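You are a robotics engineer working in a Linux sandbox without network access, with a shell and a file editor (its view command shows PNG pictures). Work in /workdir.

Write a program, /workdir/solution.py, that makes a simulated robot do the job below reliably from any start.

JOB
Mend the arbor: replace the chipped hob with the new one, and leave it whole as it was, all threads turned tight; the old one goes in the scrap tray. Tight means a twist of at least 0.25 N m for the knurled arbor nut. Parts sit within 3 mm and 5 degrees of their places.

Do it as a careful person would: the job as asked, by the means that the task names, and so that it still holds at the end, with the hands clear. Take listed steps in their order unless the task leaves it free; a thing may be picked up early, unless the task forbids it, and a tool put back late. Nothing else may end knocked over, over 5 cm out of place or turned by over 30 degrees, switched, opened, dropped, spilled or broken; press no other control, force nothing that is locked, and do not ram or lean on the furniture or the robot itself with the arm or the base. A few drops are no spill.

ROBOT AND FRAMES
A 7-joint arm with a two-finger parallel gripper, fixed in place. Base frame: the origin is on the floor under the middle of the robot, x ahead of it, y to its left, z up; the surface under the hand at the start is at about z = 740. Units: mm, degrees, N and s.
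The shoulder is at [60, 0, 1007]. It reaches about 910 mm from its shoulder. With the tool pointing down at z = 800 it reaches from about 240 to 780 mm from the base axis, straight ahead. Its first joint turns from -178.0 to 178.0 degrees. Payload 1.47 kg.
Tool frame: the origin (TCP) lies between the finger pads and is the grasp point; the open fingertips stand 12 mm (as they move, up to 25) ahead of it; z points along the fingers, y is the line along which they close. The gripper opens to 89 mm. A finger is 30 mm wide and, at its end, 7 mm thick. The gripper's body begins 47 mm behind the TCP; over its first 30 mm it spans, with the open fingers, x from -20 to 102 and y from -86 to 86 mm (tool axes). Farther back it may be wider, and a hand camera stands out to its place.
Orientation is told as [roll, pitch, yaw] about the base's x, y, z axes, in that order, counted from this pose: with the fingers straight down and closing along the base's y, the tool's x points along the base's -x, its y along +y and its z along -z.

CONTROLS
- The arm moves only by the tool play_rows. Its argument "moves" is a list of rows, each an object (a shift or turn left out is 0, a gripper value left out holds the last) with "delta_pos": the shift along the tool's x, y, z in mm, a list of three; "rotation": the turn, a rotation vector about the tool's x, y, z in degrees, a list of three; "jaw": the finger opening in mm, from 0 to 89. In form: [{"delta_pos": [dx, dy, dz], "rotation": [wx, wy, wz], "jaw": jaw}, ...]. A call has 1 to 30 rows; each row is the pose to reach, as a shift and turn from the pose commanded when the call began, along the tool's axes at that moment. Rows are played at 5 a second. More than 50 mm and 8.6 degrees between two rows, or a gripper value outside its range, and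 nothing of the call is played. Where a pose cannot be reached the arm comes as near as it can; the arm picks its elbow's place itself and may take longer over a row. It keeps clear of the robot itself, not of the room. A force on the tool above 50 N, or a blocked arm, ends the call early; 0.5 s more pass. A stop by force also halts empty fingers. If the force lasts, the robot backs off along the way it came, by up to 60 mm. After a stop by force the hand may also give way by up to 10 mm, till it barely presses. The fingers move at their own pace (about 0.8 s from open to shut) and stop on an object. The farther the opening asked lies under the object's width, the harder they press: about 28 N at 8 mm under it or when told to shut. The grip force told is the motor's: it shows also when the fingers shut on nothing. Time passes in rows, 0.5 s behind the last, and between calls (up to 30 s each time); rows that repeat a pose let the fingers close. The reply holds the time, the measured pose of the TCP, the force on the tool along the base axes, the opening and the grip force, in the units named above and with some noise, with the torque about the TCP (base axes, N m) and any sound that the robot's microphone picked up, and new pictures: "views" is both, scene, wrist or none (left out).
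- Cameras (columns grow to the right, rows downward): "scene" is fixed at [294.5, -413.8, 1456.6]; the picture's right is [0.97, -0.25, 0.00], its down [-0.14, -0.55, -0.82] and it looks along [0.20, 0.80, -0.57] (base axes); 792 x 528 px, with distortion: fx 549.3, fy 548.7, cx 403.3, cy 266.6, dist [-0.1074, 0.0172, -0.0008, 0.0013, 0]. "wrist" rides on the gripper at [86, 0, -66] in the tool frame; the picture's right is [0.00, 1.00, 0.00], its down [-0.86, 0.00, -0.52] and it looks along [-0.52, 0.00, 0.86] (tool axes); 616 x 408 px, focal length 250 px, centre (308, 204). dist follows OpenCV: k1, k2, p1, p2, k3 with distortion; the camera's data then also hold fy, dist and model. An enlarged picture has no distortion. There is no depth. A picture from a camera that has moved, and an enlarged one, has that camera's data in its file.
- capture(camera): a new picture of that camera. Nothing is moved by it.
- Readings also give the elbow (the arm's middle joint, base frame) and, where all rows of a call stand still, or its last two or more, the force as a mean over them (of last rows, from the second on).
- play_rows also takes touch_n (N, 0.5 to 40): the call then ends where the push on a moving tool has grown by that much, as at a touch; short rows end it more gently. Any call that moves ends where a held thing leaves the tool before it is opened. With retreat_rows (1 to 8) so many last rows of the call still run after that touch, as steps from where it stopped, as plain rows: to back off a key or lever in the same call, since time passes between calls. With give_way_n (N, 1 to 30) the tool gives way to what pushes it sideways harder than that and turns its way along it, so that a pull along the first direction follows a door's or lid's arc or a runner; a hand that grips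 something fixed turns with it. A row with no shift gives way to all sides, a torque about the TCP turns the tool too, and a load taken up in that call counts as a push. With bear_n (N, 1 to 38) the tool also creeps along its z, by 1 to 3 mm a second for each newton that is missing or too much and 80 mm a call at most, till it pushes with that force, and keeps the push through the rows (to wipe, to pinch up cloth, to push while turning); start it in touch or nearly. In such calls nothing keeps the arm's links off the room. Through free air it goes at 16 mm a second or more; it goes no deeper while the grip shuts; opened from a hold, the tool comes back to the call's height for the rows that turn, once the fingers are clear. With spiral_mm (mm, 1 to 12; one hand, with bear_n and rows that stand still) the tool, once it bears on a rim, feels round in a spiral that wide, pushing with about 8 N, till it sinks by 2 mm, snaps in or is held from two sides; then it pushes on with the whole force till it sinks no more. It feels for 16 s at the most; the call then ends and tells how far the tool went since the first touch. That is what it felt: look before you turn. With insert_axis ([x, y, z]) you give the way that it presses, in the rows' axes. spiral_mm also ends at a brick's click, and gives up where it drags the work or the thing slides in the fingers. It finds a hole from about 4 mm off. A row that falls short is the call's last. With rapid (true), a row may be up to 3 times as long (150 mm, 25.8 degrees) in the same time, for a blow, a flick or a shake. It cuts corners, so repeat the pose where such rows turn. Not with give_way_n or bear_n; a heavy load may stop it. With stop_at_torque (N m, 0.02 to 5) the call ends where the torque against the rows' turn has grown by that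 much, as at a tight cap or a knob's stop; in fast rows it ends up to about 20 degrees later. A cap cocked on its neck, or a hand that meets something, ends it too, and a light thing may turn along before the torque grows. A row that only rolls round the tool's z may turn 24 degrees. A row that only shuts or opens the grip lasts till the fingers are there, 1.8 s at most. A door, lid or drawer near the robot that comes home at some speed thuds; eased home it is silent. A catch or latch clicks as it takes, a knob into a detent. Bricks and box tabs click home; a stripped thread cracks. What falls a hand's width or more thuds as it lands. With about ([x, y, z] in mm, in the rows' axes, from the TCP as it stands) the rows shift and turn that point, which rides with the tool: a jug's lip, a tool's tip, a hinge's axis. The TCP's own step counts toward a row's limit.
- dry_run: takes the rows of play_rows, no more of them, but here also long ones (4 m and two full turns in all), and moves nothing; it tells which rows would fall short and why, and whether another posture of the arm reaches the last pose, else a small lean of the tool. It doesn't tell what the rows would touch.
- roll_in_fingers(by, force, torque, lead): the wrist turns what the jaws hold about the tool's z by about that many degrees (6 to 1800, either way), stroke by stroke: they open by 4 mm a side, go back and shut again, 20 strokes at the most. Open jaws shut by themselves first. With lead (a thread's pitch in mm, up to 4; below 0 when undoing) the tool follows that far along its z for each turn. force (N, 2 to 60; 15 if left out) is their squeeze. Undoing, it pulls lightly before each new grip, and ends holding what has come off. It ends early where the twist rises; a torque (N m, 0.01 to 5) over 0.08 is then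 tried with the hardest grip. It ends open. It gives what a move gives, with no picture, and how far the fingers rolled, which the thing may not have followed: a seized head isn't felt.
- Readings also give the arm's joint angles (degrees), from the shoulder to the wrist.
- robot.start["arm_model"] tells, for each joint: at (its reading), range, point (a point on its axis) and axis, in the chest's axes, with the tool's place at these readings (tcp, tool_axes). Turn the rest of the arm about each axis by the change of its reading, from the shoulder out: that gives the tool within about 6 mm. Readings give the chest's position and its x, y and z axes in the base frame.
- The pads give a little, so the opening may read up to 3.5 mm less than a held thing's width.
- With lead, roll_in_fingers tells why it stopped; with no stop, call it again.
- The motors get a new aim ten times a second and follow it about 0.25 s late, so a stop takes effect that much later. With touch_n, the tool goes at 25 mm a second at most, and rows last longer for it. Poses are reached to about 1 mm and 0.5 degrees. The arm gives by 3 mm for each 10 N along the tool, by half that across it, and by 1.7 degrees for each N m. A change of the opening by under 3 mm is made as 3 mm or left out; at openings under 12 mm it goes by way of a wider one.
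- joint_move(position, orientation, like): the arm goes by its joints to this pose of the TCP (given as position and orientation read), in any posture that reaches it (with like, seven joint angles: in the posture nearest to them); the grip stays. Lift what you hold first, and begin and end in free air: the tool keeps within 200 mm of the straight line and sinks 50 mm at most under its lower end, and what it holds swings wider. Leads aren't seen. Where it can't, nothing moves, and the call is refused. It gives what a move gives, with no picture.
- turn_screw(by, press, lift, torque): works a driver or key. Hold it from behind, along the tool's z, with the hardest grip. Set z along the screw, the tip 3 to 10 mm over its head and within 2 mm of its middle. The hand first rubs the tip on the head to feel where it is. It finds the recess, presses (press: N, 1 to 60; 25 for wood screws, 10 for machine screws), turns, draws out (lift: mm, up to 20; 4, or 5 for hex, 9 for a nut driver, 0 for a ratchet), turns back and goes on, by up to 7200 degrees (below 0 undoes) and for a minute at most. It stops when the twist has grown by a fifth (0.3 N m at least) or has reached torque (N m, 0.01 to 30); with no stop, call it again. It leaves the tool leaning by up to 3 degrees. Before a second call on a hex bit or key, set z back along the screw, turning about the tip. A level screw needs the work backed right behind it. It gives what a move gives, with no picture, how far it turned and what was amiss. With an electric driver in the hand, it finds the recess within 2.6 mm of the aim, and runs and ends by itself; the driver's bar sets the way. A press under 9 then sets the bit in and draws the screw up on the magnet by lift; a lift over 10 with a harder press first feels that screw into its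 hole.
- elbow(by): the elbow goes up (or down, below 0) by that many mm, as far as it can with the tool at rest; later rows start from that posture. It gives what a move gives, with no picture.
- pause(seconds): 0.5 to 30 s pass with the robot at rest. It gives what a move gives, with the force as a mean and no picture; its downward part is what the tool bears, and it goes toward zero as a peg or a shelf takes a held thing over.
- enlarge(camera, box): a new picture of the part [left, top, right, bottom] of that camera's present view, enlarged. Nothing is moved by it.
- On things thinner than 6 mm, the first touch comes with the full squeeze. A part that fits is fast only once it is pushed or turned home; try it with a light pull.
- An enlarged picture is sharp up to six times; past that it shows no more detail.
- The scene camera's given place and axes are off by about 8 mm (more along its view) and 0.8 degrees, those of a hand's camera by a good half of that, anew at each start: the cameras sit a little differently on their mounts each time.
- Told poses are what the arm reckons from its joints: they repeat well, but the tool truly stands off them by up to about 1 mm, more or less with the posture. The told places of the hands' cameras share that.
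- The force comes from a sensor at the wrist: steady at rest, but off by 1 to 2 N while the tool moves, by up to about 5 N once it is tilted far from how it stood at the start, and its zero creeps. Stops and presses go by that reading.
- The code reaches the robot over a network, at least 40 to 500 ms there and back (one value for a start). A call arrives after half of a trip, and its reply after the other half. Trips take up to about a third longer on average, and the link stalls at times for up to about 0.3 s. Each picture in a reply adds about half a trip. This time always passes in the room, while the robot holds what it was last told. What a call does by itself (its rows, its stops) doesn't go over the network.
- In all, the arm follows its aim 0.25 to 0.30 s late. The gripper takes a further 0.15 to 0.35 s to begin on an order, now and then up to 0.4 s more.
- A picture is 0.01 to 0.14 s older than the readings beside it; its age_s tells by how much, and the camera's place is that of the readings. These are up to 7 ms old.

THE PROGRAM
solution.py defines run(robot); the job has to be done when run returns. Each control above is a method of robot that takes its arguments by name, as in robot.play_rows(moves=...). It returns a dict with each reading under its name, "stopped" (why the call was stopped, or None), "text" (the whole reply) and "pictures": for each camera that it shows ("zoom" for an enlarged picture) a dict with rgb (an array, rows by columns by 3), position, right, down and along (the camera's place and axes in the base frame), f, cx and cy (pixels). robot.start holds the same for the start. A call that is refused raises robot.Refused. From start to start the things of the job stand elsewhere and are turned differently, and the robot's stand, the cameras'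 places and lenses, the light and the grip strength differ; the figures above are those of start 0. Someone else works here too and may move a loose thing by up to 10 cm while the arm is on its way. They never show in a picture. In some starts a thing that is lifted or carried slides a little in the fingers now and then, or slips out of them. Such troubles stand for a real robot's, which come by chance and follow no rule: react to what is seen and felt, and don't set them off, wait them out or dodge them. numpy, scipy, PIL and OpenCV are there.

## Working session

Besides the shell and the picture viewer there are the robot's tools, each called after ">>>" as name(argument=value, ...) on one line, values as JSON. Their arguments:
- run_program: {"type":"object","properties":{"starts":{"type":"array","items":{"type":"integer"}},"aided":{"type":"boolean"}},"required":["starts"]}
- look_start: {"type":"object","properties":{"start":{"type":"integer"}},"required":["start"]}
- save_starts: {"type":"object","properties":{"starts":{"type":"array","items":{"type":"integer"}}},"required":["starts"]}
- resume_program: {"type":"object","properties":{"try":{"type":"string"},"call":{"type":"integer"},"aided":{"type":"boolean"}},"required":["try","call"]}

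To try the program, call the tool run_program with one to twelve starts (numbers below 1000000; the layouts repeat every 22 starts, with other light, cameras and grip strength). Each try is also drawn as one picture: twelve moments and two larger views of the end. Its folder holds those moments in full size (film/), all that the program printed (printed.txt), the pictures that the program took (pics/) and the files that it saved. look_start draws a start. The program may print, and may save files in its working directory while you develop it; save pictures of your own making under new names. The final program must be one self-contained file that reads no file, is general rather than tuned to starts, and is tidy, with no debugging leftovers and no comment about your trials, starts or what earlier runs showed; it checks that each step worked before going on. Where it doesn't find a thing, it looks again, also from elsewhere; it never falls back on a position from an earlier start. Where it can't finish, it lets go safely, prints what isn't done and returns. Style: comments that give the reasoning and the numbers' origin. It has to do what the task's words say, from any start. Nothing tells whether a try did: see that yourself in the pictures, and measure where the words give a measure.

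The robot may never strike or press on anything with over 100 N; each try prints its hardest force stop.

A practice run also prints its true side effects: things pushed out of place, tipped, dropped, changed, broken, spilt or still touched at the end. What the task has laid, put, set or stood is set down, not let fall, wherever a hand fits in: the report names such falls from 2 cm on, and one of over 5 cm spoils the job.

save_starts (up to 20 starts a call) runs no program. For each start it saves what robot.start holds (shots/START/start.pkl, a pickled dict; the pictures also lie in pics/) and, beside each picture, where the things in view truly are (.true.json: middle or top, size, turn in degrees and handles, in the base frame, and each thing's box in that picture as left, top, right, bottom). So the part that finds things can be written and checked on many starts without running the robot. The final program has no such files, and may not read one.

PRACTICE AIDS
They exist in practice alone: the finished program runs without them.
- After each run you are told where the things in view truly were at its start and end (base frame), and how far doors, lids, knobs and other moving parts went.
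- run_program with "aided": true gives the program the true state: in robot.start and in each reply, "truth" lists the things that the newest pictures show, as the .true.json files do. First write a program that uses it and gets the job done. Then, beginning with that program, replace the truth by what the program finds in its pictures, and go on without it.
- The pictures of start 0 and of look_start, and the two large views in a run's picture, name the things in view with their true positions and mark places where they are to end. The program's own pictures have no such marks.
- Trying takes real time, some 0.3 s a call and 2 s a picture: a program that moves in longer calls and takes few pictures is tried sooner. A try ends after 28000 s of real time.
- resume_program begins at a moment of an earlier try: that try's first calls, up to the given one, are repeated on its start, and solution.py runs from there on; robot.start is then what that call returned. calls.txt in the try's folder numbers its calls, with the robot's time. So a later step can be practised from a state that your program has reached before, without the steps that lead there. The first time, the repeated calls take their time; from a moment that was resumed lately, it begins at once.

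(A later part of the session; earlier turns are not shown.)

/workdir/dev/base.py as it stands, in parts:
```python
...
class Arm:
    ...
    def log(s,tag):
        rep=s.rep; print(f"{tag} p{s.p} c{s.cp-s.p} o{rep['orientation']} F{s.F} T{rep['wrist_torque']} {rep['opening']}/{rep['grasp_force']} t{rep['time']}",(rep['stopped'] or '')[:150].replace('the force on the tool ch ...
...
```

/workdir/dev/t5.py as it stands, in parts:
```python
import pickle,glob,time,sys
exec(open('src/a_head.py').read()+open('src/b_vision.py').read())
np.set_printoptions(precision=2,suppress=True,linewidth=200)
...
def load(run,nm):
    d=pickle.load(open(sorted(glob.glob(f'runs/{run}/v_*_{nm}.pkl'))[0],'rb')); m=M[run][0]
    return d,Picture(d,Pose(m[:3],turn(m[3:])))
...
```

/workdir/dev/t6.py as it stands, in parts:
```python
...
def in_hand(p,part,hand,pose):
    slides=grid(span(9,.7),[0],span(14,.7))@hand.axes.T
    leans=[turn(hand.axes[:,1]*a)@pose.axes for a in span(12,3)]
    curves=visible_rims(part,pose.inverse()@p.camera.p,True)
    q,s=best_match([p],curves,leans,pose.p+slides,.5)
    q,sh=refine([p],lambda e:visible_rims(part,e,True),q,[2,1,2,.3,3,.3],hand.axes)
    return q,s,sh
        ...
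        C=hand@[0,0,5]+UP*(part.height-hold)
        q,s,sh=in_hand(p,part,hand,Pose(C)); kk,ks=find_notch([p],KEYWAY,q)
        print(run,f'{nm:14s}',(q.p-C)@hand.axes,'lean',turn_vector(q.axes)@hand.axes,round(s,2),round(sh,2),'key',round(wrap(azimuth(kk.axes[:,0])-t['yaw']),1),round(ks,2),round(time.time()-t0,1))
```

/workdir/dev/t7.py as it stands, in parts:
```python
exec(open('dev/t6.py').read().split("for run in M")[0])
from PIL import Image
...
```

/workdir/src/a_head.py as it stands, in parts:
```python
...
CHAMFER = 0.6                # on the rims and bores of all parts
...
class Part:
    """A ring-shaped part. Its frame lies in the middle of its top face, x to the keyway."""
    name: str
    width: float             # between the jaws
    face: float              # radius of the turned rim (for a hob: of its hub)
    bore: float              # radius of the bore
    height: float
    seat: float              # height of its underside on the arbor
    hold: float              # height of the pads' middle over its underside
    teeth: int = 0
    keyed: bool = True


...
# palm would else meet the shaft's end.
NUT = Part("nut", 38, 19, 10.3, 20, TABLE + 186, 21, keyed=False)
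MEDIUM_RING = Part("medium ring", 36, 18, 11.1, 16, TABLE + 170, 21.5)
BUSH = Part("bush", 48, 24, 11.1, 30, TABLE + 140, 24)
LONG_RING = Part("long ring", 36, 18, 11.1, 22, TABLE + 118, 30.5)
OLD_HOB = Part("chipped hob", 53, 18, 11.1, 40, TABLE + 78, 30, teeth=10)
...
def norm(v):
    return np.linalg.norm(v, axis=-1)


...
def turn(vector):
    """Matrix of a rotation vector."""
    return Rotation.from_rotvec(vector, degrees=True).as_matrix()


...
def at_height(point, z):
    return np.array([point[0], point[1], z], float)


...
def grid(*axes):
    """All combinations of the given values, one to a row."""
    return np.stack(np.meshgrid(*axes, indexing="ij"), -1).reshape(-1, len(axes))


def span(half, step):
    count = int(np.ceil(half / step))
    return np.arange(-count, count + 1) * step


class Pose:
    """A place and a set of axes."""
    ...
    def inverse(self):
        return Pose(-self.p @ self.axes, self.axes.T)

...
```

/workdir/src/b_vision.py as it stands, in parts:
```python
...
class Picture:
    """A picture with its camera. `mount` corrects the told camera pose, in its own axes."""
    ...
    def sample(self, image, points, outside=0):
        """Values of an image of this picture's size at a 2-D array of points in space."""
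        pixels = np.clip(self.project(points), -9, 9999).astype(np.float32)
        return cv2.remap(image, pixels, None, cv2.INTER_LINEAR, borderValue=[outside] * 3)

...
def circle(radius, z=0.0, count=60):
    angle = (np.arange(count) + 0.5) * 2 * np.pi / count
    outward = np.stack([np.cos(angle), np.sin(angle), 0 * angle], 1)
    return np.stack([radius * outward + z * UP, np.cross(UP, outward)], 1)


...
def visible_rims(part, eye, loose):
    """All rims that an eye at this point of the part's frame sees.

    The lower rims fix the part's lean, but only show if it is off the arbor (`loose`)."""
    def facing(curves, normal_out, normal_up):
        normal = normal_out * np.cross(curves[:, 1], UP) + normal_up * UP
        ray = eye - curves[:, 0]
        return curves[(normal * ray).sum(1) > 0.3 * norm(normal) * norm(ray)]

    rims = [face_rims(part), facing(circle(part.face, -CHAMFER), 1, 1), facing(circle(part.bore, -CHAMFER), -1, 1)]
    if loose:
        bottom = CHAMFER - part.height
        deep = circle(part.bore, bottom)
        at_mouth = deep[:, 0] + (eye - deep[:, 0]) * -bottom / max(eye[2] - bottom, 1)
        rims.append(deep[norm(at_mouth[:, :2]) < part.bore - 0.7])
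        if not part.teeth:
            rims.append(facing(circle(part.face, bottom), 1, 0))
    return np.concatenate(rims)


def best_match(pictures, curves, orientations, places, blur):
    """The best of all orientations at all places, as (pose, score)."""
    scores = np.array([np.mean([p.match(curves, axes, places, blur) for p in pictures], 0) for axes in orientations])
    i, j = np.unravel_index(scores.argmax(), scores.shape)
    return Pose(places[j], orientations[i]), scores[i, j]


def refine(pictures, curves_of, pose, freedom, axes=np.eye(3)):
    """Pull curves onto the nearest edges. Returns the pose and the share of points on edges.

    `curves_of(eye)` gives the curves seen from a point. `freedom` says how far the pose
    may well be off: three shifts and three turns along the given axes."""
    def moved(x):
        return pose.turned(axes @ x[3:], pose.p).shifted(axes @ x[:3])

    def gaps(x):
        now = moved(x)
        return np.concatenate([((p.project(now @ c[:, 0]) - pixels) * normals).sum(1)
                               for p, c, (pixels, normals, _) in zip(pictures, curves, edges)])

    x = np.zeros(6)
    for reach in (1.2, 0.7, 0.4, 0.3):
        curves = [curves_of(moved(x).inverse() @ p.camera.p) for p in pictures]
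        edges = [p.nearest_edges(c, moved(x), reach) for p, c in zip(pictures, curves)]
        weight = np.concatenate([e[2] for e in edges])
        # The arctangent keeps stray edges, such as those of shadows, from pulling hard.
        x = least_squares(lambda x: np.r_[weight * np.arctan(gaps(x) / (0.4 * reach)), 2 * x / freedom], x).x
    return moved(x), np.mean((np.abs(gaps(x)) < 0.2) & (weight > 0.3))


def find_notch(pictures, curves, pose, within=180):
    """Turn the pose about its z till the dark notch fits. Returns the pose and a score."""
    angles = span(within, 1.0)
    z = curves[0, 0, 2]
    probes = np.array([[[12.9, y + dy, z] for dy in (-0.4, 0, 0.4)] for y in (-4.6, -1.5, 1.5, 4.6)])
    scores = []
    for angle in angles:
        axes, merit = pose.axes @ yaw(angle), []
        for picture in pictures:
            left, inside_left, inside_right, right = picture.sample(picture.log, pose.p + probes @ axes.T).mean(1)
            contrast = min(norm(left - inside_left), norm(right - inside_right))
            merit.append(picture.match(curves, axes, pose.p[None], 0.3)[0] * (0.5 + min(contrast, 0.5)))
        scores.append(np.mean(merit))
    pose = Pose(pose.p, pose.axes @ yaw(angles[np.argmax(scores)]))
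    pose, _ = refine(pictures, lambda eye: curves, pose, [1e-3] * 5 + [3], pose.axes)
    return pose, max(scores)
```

View /workdir/pics/a.png

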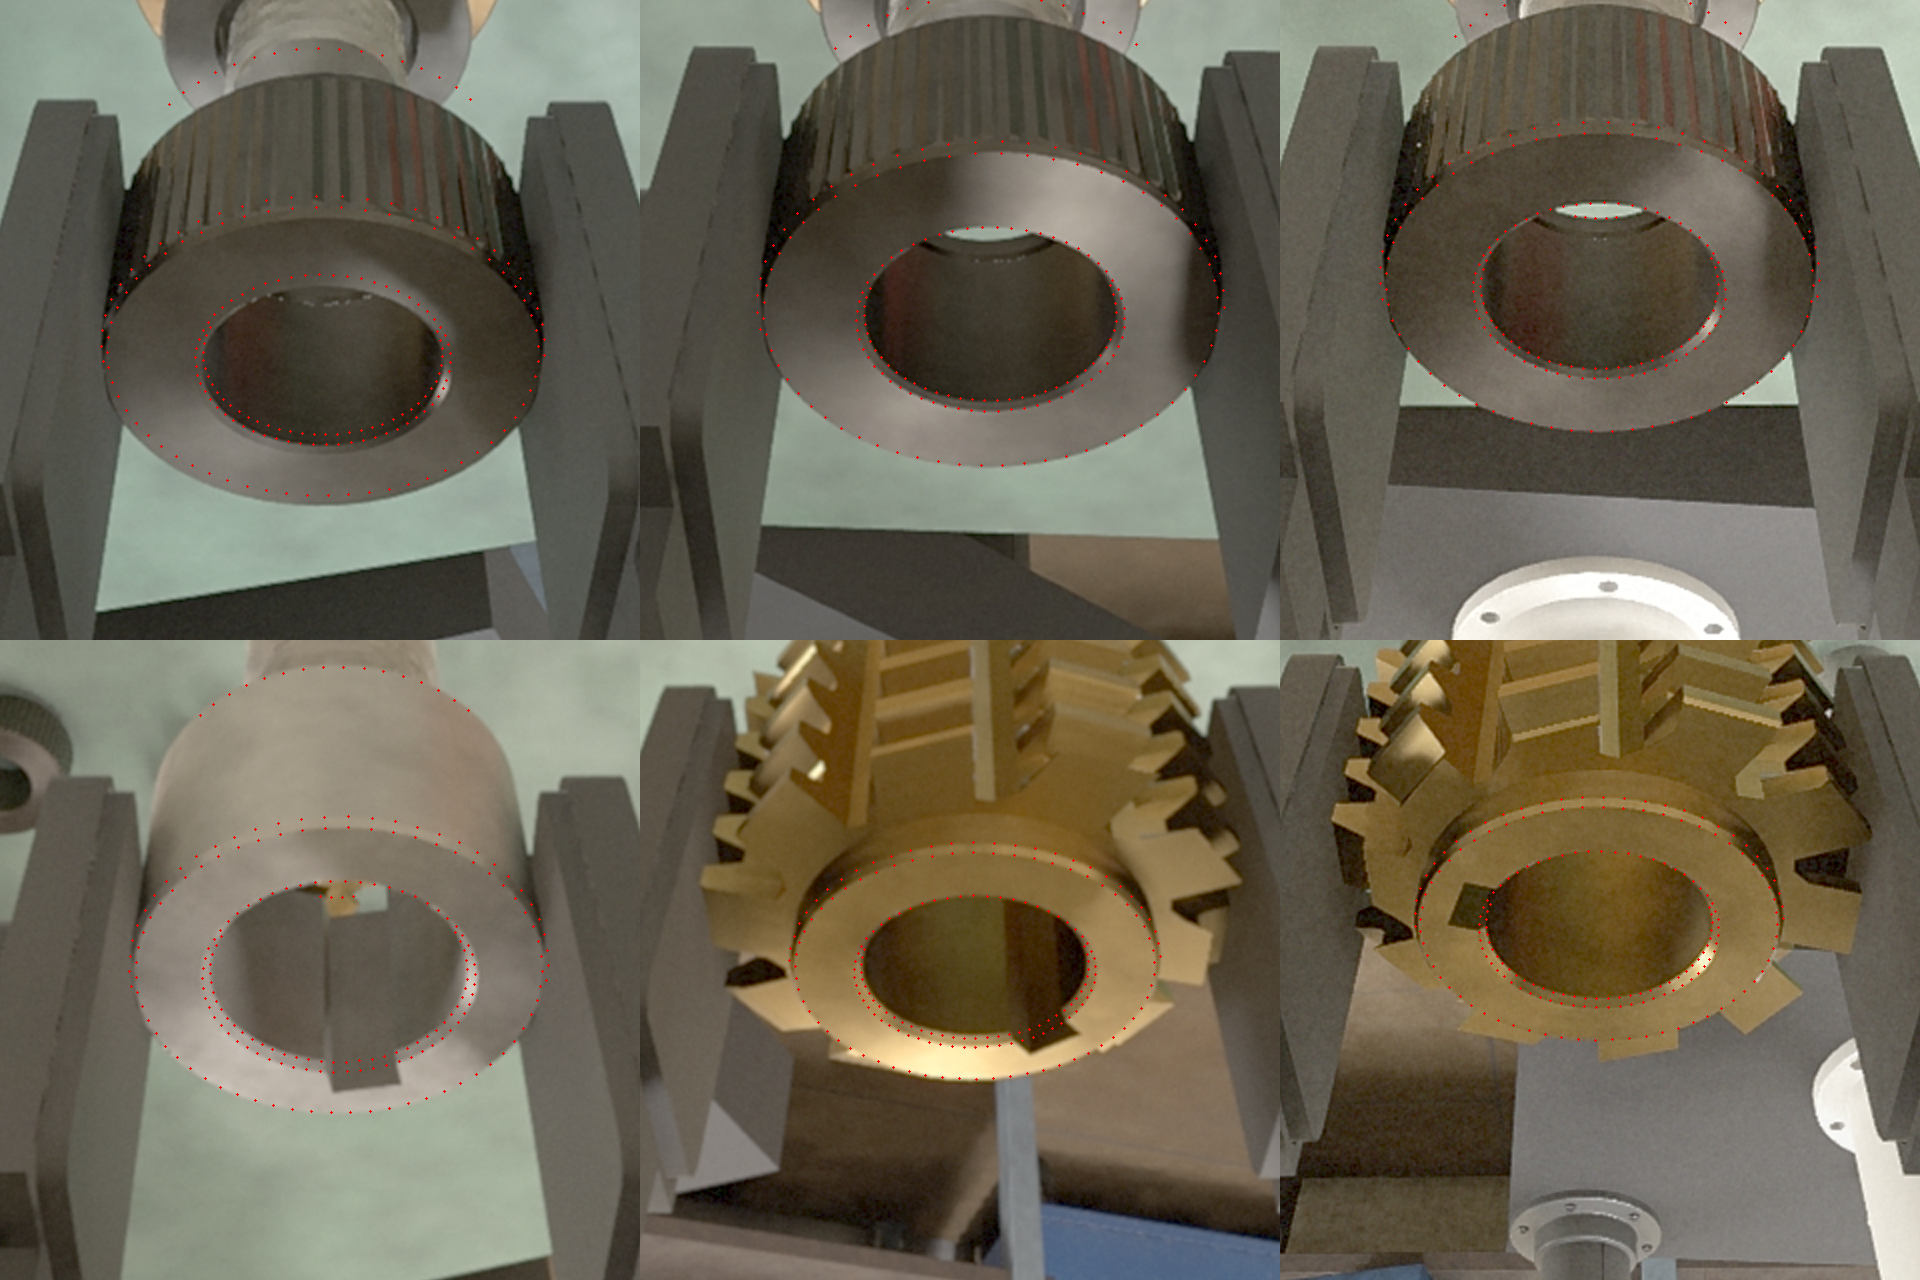

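```bash
cd /workdir && python - <<'E'
import re
s=open('src/a_head.py').read()
s=s.replace('''    hold: float              # height of the pads' middle over its underside
''','''    hold: float              # height of the pads' middle over its underside
    mantle: float = 0        # how far down from the top it is a plain cylinder
''')
s=s.replace('TABLE + 186, 21, keyed','TABLE + 186, 21, mantle=17, keyed').replace('TABLE + 170, 21.5)','TABLE + 170, 21.5, mantle=16)').replace('TABLE + 140, 24)','TABLE + 140, 24, mantle=30)').replace('TABLE + 118, 30.5)','TABLE + 118, 30.5, mantle=22)')
open('src/a_head.py','w').write(s)
s=open('src/b_vision.py').read()
s=s.replace('''        if not part.teeth:
            rims.append(facing(circle(part.face, bottom), 1, 0))''','''        if part.mantle:
            rims.append(facing(circle(part.face, CHAMFER - part.mantle), 1, 0))''')
s=s.replace('''def find_notch(''','''def fit_in_fingers(picture, part, hand, expected):
    """Pose of a held part, and the share of its rims that was seen.

    Between flat pads it can only slide along them and turn about the closing line."""
    def leaning(pose, half, step):
        return [turn(hand.axes[:, 1] * angle) @ pose.axes for angle in span(half, step)]

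    def rims(eye):
        return visible_rims(part, eye, loose=True)

    slides = grid(span(10, 0.7), [0], span(14, 0.7)) @ hand.axes.T
    pose, _ = best_match([picture], rims(expected.inverse() @ picture.camera.p), leaning(expected, 21, 3),
                         expected.p + slides, 0.5)
    # The distance along the line of sight shows only in the size, so it needs a finer search.
    sight = (pose.p - picture.camera.p) / norm(pose.p - picture.camera.p)
    steps = grid(span(8, 0.8), span(1, 0.25), span(0.9, 0.3))
    slides = steps @ np.array([sight, np.cross(sight, hand.axes[:, 1]), hand.axes[:, 1]])
    pose, _ = best_match([picture], rims(pose.inverse() @ picture.camera.p), leaning(pose, 6, 1.5),
                         pose.p + slides, 0.15)
    return refine([picture], rims, pose, [2, 1, 2, 0.3, 3, 0.3], hand.axes, reaches=(0.4, 0.3))


def find_notch(''')
s=s.replace("freedom, axes=np.eye(3)):","freedom, axes=np.eye(3), reaches=(1.2, 0.7, 0.4, 0.3)):").replace("for reach in (1.2, 0.7, 0.4, 0.3):","for reach in reaches:")
open('src/b_vision.py','w').write(s)
s=open('dev/t6.py').read()
s=s.replace("q,s,sh=in_hand(p,part,hand,Pose(C))","s=0; q,sh=fit_in_fingers(p,part,hand,Pose(C))")
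open('dev/t6.py','w').write(s)
E
python dev/t6.py | cut -c10-
```

```text
0 held_knurled   [-0.37  0.21  6.52] lean [-0.04 -0.07 -0.  ] 0 0.78 key 121.1 0.17 0.4
0 held_medium    [-0.79  0.01  1.05] lean [-0.15  0.03 -0.  ] 0 0.79 key -0.2 0.66 0.4
0 held_running   [-0.33 -0.19 -0.21] lean [-0.11  0.78 -0.  ] 0 0.67 key 1.1 0.78 0.5
0 held_long      [-0.82  0.37  0.62] lean [-0.11 -0.   -0.  ] 0 0.75 key -0.5 0.74 0.5
0 heldv_new      [-0.75  0.27  0.48] lean [-0.01  0.57  0.  ] 0 0.65 key 0.1 0.69 0.5
0 hover_hob      [-0.94  0.35 -0.29] lean [-0.06  0.08 -0.06] 0 0.79 key -0.2 0.64 0.6
0 held_old       [-0.56  0.21 -0.28] lean [0.05 0.52 0.06] 0 0.64 key -0.5 0.63 0.8
1 held_knurled   [-0.72  0.12 -0.91] lean [ 0.12  0.28 -0.  ] 0 0.86 key -136.4 0.17 0.5
1 held_medium    [-0.12 -0.47  0.51] lean [ 0.12 -0.18  0.  ] 0 0.78 key 0.4 0.71 0.5
1 held_running   [0.51 0.23 0.4 ] lean [ 0.1   0.35 -0.  ] 0 0.83 key 0.3 0.74 0.4
1 held_long      [ 0.42 -0.01 -0.22] lean [ 0.14  0.2  -0.  ] 0 0.78 key 0.5 0.74 0.5
1 heldv_new      [-1.19  0.31 -0.54] lean [ 0.08  0.26 -0.  ] 0 0.75 key 0.1 0.77 0.4
1 hover_hob      [ 0.83 -0.32  0.51] lean [0.1  0.07 0.12] 0 0.94 key -0.1 0.82 0.7
1 held_old       [ 0.49  0.02 -0.11] lean [-0.11  0.26 -0.12] 0 0.82 key -0.1 0.81 0.7
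1 hover_long     [-0.34  0.09 -0.21] lean [ 0.07  0.48 -0.  ] 0 0.64 key 0.4 0.76 0.7
1 hover_running  [0.26 0.16 0.5 ] lean [ 0.13  0.54 -0.  ] 0 0.81 key -0.1 0.75 0.5
1 hover_medium   [-0.71 -0.03  0.59] lean [ 0.02 -0.48 -0.  ] 0 0.74 key 0.3 0.76 0.5
2 held_knurled   [ 0.16  0.19 -0.17] lean [ 0.   0.6 -0. ] 0 0.88 key -96.5 0.14 0.6
2 held_medium    [-0.31 -0.11 -0.22] lean [ 0.08  0.23 -0.  ] 0 0.73 key -0.3 0.76 0.6
2 held_running   [ 0.37  0.28 -0.21] lean [ 0.05  0.47 -0.  ] 0 0.78 key -0.4 0.74 0.5
2 held_long      [ 0.36  0.22 -0.69] lean [ 0.09  0.39 -0.  ] 0 0.75 key -0.2 0.78 0.5
2 heldv_new      [-0.39  0.04 -0.42] lean [0.   0.72 0.  ] 0 0.63 key -0.1 0.66 0.5
2 hover_hob      [-0.42  0.18 -0.46] lean [ 0.13 -0.33  0.14] 0 0.88 key -0.4 0.69 0.9
2 held_old       [-0.31 -0.01  0.49] lean [ 0.11 -0.07  0.12] 0 0.74 key 0.0 0.8 0.7
6 held_knurled   [-0.31  0.32  0.25] lean [ 0.04 -0.74  0.  ] 0 0.9 key 58.6 0.25 0.5
6 held_medium    [ 0.61 -0.26 -0.39] lean [ 0.02 -0.53  0.  ] 0 0.84 key -0.1 0.77 0.6
6 held_running   [ 0.04 -0.23  0.02] lean [ 0.04 -0.08 -0.  ] 0 0.76 key 0.1 0.76 0.6
6 held_long      [-0.12  0.17 -0.48] lean [-0.02 -0.11 -0.  ] 0 0.82 key -0.1 0.78 0.5
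6 heldv_new      [-0.84 -0.08  0.07] lean [-0.06  0.19  0.  ] 0 0.88 key -0.6 0.79 0.5
6 hover_hob      [ 0.35  0.1  -0.86] lean [ 0.05 -0.03  0.06] 0 0.9 key -0.5 0.78 0.7
6 held_old       [ 0.51 -0.01 -1.36] lean [-0.05 -0.56 -0.05] 0 0.82 key -0.4 0.81 0.7
6 hover_long     [-0.43 -0.12 -0.03] lean [-0.05  0.06 -0.  ] 0 0.55 key -0.7 0.65 0.6
6 hover_running  [ 2.78 -0.35 17.66] lean [  0.   -27.72   0.  ] 0 0.08 key 161.3 0.12 0.6
8 held_knurled   [-0.06  0.22 -0.54] lean [ 0.01  0.19 -0.  ] 0 0.92 key 6.9 0.11 0.5
8 held_medium    [-0.   -0.18 -0.09] lean [-0.04 -0.29 -0.  ] 0 0.87 key 0.4 0.44 0.5
8 held_running   [-0.79  0.04  0.04] lean [ 0.05  0.09 -0.  ] 0 0.86 key 0.0 0.7 0.5
8 held_long      [-0.88  0.5  -0.47] lean [ 0.08  0.02 -0.  ] 0 0.85 key -0.1 0.74 0.5
8 heldv_new      [ 0.34 -0.16 -0.6 ] lean [ 0.09  0.29 -0.  ] 0 0.83 key -0.2 0.73 0.5
8 hover_hob      [ 0.5  -0.32 -0.28] lean [-0.14  0.09 -0.15] 0 0.9 key 0.5 0.5 0.7
8 held_old       [ 0.63  0.23 -0.56] lean [-0.02 -0.08 -0.03] 0 0.81 key -0.2 0.79 0.7
13 held_knurled   [-0.19 -0.29  0.54] lean [ 0.   -0.08 -0.  ] 0 0.92 key 88.9 0.18 0.5
13 held_medium    [-0.84 -0.36  0.8 ] lean [ 0.05 -0.05 -0.  ] 0 0.88 key 0.2 0.75 0.5
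13 held_running   [-0.28 -0.07  1.07] lean [ 0.13  0.17 -0.  ] 0 0.83 key 0.2 0.76 0.5
13 held_long      [ 0.21 -0.01  0.53] lean [0.03 0.14 0.  ] 0 0.89 key 0.4 0.74 0.5
13 heldv_new      [-0.13 -0.61 -0.52] lean [-0.01  0.24  0.  ] 0 0.9 key -0.2 0.81 0.4
13 hover_hob      [-0.88 -0.19 -0.97] lean [ 0.02 -0.13  0.02] 0 0.93 key 0.5 0.69 0.6
13 held_old       [-0.54  0.18 -0.9 ] lean [ 0.   -0.17  0.  ] 0 0.87 key 0.1 0.85 0.6
13 hover_long     [-1.68 -0.12 -0.27] lean [ 0.17  0.93 -0.  ] 0 0.81 key -0.4 0.74 0.5
```

```bash
cd /workdir && cat > src/c_colour.py <<'E'
# ---------------------------------------------------------------- colours on the bench

CELL = 4.0
CELLS = np.stack(np.meshgrid(np.arange(-300, 1100, CELL), np.arange(-1000, 1000, CELL), [0.0], indexing="ij"), -1)[:, :, 0]


def tints(picture):
    """Logarithms of red and of blue over green, which don't depend on the brightness."""
    smooth = cv2.GaussianBlur(picture.log, (0, 0), 0.8)
    return smooth[..., [0, 2]] - smooth[..., [1]]


def bench_tint(picture):
    """The green top's own tint: all colours are judged against it, to cancel the light's cast."""
    tint = tints(picture)
    greenish = (tint[..., 0] < -0.08) & (tint[..., 1] < 0) & (picture.log.mean(2) > 3.5)
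    return np.median(tint[greenish], 0) if greenish.sum() > 500 else np.zeros(2)


def colour_map(picture, bench, colour, z):
    """Which cells of the level plane at height z show that colour."""
    red, blue = np.moveaxis(tints(picture) - bench, 2, 0)
    mask = {"green": (np.abs(red) < 0.14) & (np.abs(blue) < 0.15),
            "blue": (blue > 0.27) & (red < 0.15),
            "red": (red > 0.75) & (blue > -0.1),
            "gold": (red > 0.3) & (blue < -0.36)}[colour] & (picture.log.mean(2) > 3.2)
    return picture.sample(mask.astype(np.float32), CELLS + z * UP) > 0.5


def disc(diameter):
    return cv2.getStructuringElement(cv2.MORPH_ELLIPSE, (int(diameter / CELL) | 1,) * 2)


@dataclass
class Blob:
    centre: np.ndarray       # of the smallest rectangle round it
    short: float
    long: float
    area: float
    on_bench: float          # share of green in its surroundings


def blobs(picture, bench, colour, z, bridge=12):
    """Patches of a colour, taken to lie at height z. Gaps up to `bridge` are closed."""
    mask = cv2.morphologyEx(colour_map(picture, bench, colour, z).astype(np.uint8), cv2.MORPH_CLOSE, disc(bridge))
    mask = cv2.morphologyEx(mask, cv2.MORPH_OPEN, disc(12))
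    green = colour_map(picture, bench, "green", z)
    count, labels = cv2.connectedComponents(mask)
    found = []
    for label in range(1, count):
        patch = (labels == label).astype(np.uint8)
        centre, sides, _ = cv2.minAreaRect(CELLS[patch > 0][:, :2].astype(np.float32))
        around = cv2.dilate(patch, disc(80)) > cv2.dilate(patch, disc(24))
        found.append(Blob(at_height(centre, z), min(sides) + CELL, max(sides) + CELL, patch.sum() * CELL ** 2,
                          green[around].mean() if around.any() else 0))
    return found


def arbor_candidates(picture, bench):
    """Places that look like the arbor's foot plate, the likeliest first.

    The leaflet's blue drawing lies on white, and blue furniture beyond the bench."""
    found = [b for b in blobs(picture, bench, "blue", BASE_TOP)
             if 5000 < b.area and b.long < 300 and b.on_bench > 0.3 and 300 < norm(b.centre[:2]) < 900]
    return [b.centre for b in sorted(found, key=lambda b: -b.area * b.on_bench)]


def tray_candidates(picture, bench):
    found = [b for b in blobs(picture, bench, "red", TRAY_RIM) if b.area > 5000 and b.long < 260]
    return sorted(found, key=lambda b: -b.area)


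E
cat > dev/t8.py <<'E'
import pickle,glob,time,sys,json
exec(''.join(open(f'src/{n}.py').read() for n in ('a_head','b_vision','c_colour')))
np.set_printoptions(precision=0,suppress=True,linewidth=200)
for s in range(40):
    st=pickle.load(open(f'shots/{s}/start.pkl','rb')); th={}
    for c in ('scene','wrist'):
        for t in json.load(open(f'shots/{s}/pics/000_{c}.true.json'))['things']: th[t['name']]=t
    A=np.array(th['milling arbor']['centre'][:2]); H=np.array(th['hob']['centre'][:2]) if 'hob' in th else np.zeros(2); out=[]
    for c in ('scene','wrist'):
        p=Picture(st['pictures'][c]); b=bench_tint(p); out.append([q[:2]-A for q in arbor_candidates(p,b)])
        if c=='wrist' or 0: out.append([(int(norm(q.centre[:2]-H)),int(q.short),int(q.long)) for q in blobs(p,b,'gold',775) if q.area>400 and q.on_bench>0.1 and norm(q.centre[:2])<850])
    print(s,*out)
E
python dev/t8.py
```

```text
0 [array([-13., -12.])] [array([-14.,  -0.])] [(344, 29, 52), (10, 49, 54)]
1 [array([ -8., -14.])] [array([-4., -2.])] [(370, 31, 79), (2, 54, 60)]
2 [array([31., -6.])] [array([-3.,  8.])] [(10, 48, 64)]
3 [array([ 14., -30.])] [array([-5.,  1.])] [(292, 29, 57), (16, 48, 60)]
4 [array([ -7., -19.])] [array([-12.,  -0.])] [(350, 32, 86)]
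5 [array([-12.,   7.])] [array([-2.,  6.])] [(359, 33, 67), (9, 55, 78)]
6 [array([-18., -45.])] [array([-0.,  1.])] [(15, 32, 56), (343, 32, 63)]
7 [array([ -6., -22.])] [array([-10.,  -5.])] [(369, 32, 66)]
8 [array([-6., -4.])] [array([-8., -3.])] [(354, 32, 61), (5, 54, 75)]
9 [array([-11.,   6.])] [array([ 5., -4.])] [(378, 28, 36)]
10 [] [array([-6., -5.])] [(486, 32, 52), (13, 52, 68)]
11 [array([-14., -23.])] [array([-1.,  2.])] [(388, 32, 63)]
12 [array([ 9., 25.])] [array([4., 2.])] [(422, 32, 46), (10, 54, 82)]
13 [array([-15.,  13.])] [array([-9., -3.])] [(325, 29, 54), (5, 52, 60)]
14 [array([ -6., -21.])] [array([ 2., -0.])] [(5, 52, 76), (368, 29, 60)]
15 [array([7., 6.])] [array([-4.,  3.])] [(350, 32, 55), (20, 24, 57)]
16 [array([-19., -14.])] [array([-6., -1.])] [(5, 54, 57), (338, 32, 60)]
17 [array([-3., 10.])] [array([ 5., -4.])] [(12, 49, 57), (339, 33, 64)]
18 [array([-16., -26.])] [array([-3., -5.])] [(394, 32, 74), (3, 48, 68)]
19 [array([-4., 29.])] [array([-11.,   9.])] [(308, 31, 68)]
20 [array([26.,  6.])] [array([-21., -18.])] [(14, 52, 68), (378, 32, 64)]
21 [array([-2.,  7.])] [array([-3.,  5.])] [(368, 35, 37)]
22 [array([18., 21.])] [array([ -2., -18.])] [(355, 31, 58), (32, 41, 61)]
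23 [array([-11.,  -2.])] [array([0., 5.])] [(362, 36, 54)]
24 [array([-3., -1.])] [array([ 6., -3.])] [(206, 28, 48), (5, 44, 48)]
25 [array([-32.,  -9.])] [array([-4., -2.])] [(292, 32, 63), (18, 46, 69)]
26 [array([-27.,  -8.])] [array([-13., -11.])] [(355, 32, 63)]
27 [array([-14.,   2.])] [array([-3.,  0.])] [(365, 32, 91), (1, 52, 64)]
28 [array([-12.,  15.])] [array([-3., -3.])] [(3, 46, 49), (349, 32, 73)]
29 [array([ -7., -18.])] [array([-2.,  9.])] [(362, 32, 60)]
30 [array([18.,  3.])] [array([-17.,  -0.])] [(348, 33, 78), (11, 52, 63)]
31 [array([  0., -25.])] [array([3., 5.])] [(3, 52, 57), (369, 30, 53)]
32 [array([-7., -4.])] [array([ 1., -3.])] [(482, 28, 44), (9, 52, 71)]
33 [array([ 3., 12.])] [array([-7.,  3.])] [(384, 32, 92)]
34 [array([13., 13.])] [array([ -8., -11.])] [(437, 32, 48), (13, 52, 71)]
35 [array([-0., -8.])] [array([-1., -0.])] [(323, 32, 54), (5, 50, 52)]
36 [array([13., -3.])] [array([ 3., -1.])] [(7, 56, 68), (366, 29, 52)]
37 [array([-10.,  -7.])] [array([-3., -3.])] [(351, 32, 49), (8, 52, 60)]
38 [array([ -6., -46.])] [array([-3.,  3.])] [(8, 54, 63), (339, 32, 64)]
39 [array([  6., -37.])] [array([-6.,  5.])] [(4, 43, 54), (328, 30, 67)]
```

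```bash
cd /workdir && ls . src dev runs && cat src/a_head.py
```

```text
.:
dev
list.py
list2.py
pics
runs
shots
solution.py
src
start0

dev:
base.py
e1.py
e2.py
e3.py
e4.py
e5.py
e6.py
mont.py
mounts.pkl
ov.py
pk.py
t1.py
t2.py
t3.py
t4.py
t5.py
t6.py
t7.py
t8.py
v0.py

runs:
003_start0
004_start0
005_start0
006_start0
007_start0
007_start1
008_start0
008_start1
008_start13
008_start2
008_start6
008_start8

src:
a_head.py
b_vision.py
c_colour.py
"""Replace the chipped hob of the milling arbor.

From the top, the arbor carries a knurled nut, a medium ring, a bush, a long ring, the hob
and a short ring that can stay. All but the nut have a keyway for the shaft's long key.
The parts are taken off and parked on bare bench, the hobs are changed, and the stack is
rebuilt and screwed tight. Everything is located with the hand camera just before it is
touched, and every part is measured again in the fingers, where it may have slid.

Units are mm, degrees and N, in the base frame unless a comment says otherwise.
"""
from dataclasses import dataclass

import cv2
import numpy as np
from scipy.optimize import least_squares
from scipy.spatial.transform import Rotation

# ---------------------------------------------------------------- the work

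TABLE = 740.0                # bench top, from the robot's description
CLUTTER = TABLE + 65         # over all loose things on the bench; the tallest is 60 high

# Sizes of the arbor and its parts, as measured with the hand camera and by touch.
BASE_TOP = TABLE + 15        # the blue foot plate, 170 x 130
SHAFT_TOP = TABLE + 196      # end of the thread, 20 across with a 1 mm chamfer
KEY_TOP = TABLE + 174        # rounded end of the key, 5.8 wide, out to radius 13.8
CHAMFER = 0.6                # on the rims and bores of all parts
PITCH = 1.5                  # right-hand thread; the nut engages by about 7 mm
TRAY_FLOOR, TRAY_RIM = TABLE + 4, TABLE + 30    # the red tray, 150 x 130


@dataclass(frozen=True)
class Part:
    """A ring-shaped part. Its frame lies in the middle of its top face, x to the keyway."""
    name: str
    width: float             # between the jaws
    face: float              # radius of the turned rim (for a hob: of its hub)
    bore: float              # radius of the bore
    height: float
    seat: float              # height of its underside on the arbor
    hold: float              # height of the pads' middle over its underside
    mantle: float = 0        # how far down from the top it is a plain cylinder
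    teeth: int = 0
    keyed: bool = True


# The fingertips reach 19 mm past the pads' middle, so a hold of 21 keeps them off whatever
# the part stands on. The long ring is held higher: it sits so deep on the shaft that the
# palm would else meet the shaft's end.
NUT = Part("nut", 38, 19, 10.3, 20, TABLE + 186, 21, mantle=17, keyed=False)
MEDIUM_RING = Part("medium ring", 36, 18, 11.1, 16, TABLE + 170, 21.5, mantle=16)
BUSH = Part("bush", 48, 24, 11.1, 30, TABLE + 140, 24, mantle=30)
LONG_RING = Part("long ring", 36, 18, 11.1, 22, TABLE + 118, 30.5, mantle=22)
OLD_HOB = Part("chipped hob", 53, 18, 11.1, 40, TABLE + 78, 30, teeth=10)
NEW_HOB = Part("new hob", 53, 18, 11.1, 40, TABLE + 78, 30, teeth=10)
SPACERS = (MEDIUM_RING, BUSH, LONG_RING)        # from the top down

# The hob sits too deep for a grip from above. With the hand tilted by this much, the
# shaft passes between the palm and the camera.
HOB_TILT = 48.0


class Failure(Exception):
    """A step did not work and no remedy is left."""


# ---------------------------------------------------------------- geometry

UP = np.array([0.0, 0.0, 1.0])
FLAT = np.array([1.0, 1.0, 0.0])
TOOL_DOWN = np.diag([-1.0, 1.0, -1.0])          # the tool's axes at orientation 0, 0, 0


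def norm(v):
    return np.linalg.norm(v, axis=-1)


def wrap(angle):
    return (angle + 180) % 360 - 180


def turn(vector):
    """Matrix of a rotation vector."""
    return Rotation.from_rotvec(vector, degrees=True).as_matrix()


def turn_vector(matrix):
    return Rotation.from_matrix(matrix).as_rotvec(degrees=True)


def yaw(angle):
    return turn(UP * angle)


def heading(angle):
    return yaw(angle)[:, 0]


def azimuth(v):
    return np.degrees(np.arctan2(v[1], v[0]))


def at_height(point, z):
    return np.array([point[0], point[1], z], float)


def hand_axes(direction, tilt=0.0):
    """Tool axes with the camera on the side of `direction` and the fingers tilted that way."""
    return yaw(direction) @ turn([0, -tilt, 0]) @ yaw(180) @ TOOL_DOWN


def grid(*axes):
    """All combinations of the given values, one to a row."""
    return np.stack(np.meshgrid(*axes, indexing="ij"), -1).reshape(-1, len(axes))


def span(half, step):
    count = int(np.ceil(half / step))
    return np.arange(-count, count + 1) * step


class Pose:
    """A place and a set of axes."""

    def __init__(self, p, axes=np.eye(3)):
        self.p, self.axes = np.array(p, float), axes

    def __matmul__(self, other):
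        if isinstance(other, Pose):
            return Pose(self @ other.p, self.axes @ other.axes)
        return self.p + np.asarray(other, float) @ self.axes.T

    def inverse(self):
        return Pose(-self.p @ self.axes, self.axes.T)

    def shifted(self, by):
        return Pose(self.p + by, self.axes)

    def turned(self, vector, about):
        rotation = turn(vector)
        return Pose(about + rotation @ (self.p - about), rotation @ self.axes)

    @property
    def lean(self):
        return np.degrees(np.arccos(np.clip(self.axes[2, 2], -1, 1)))
```

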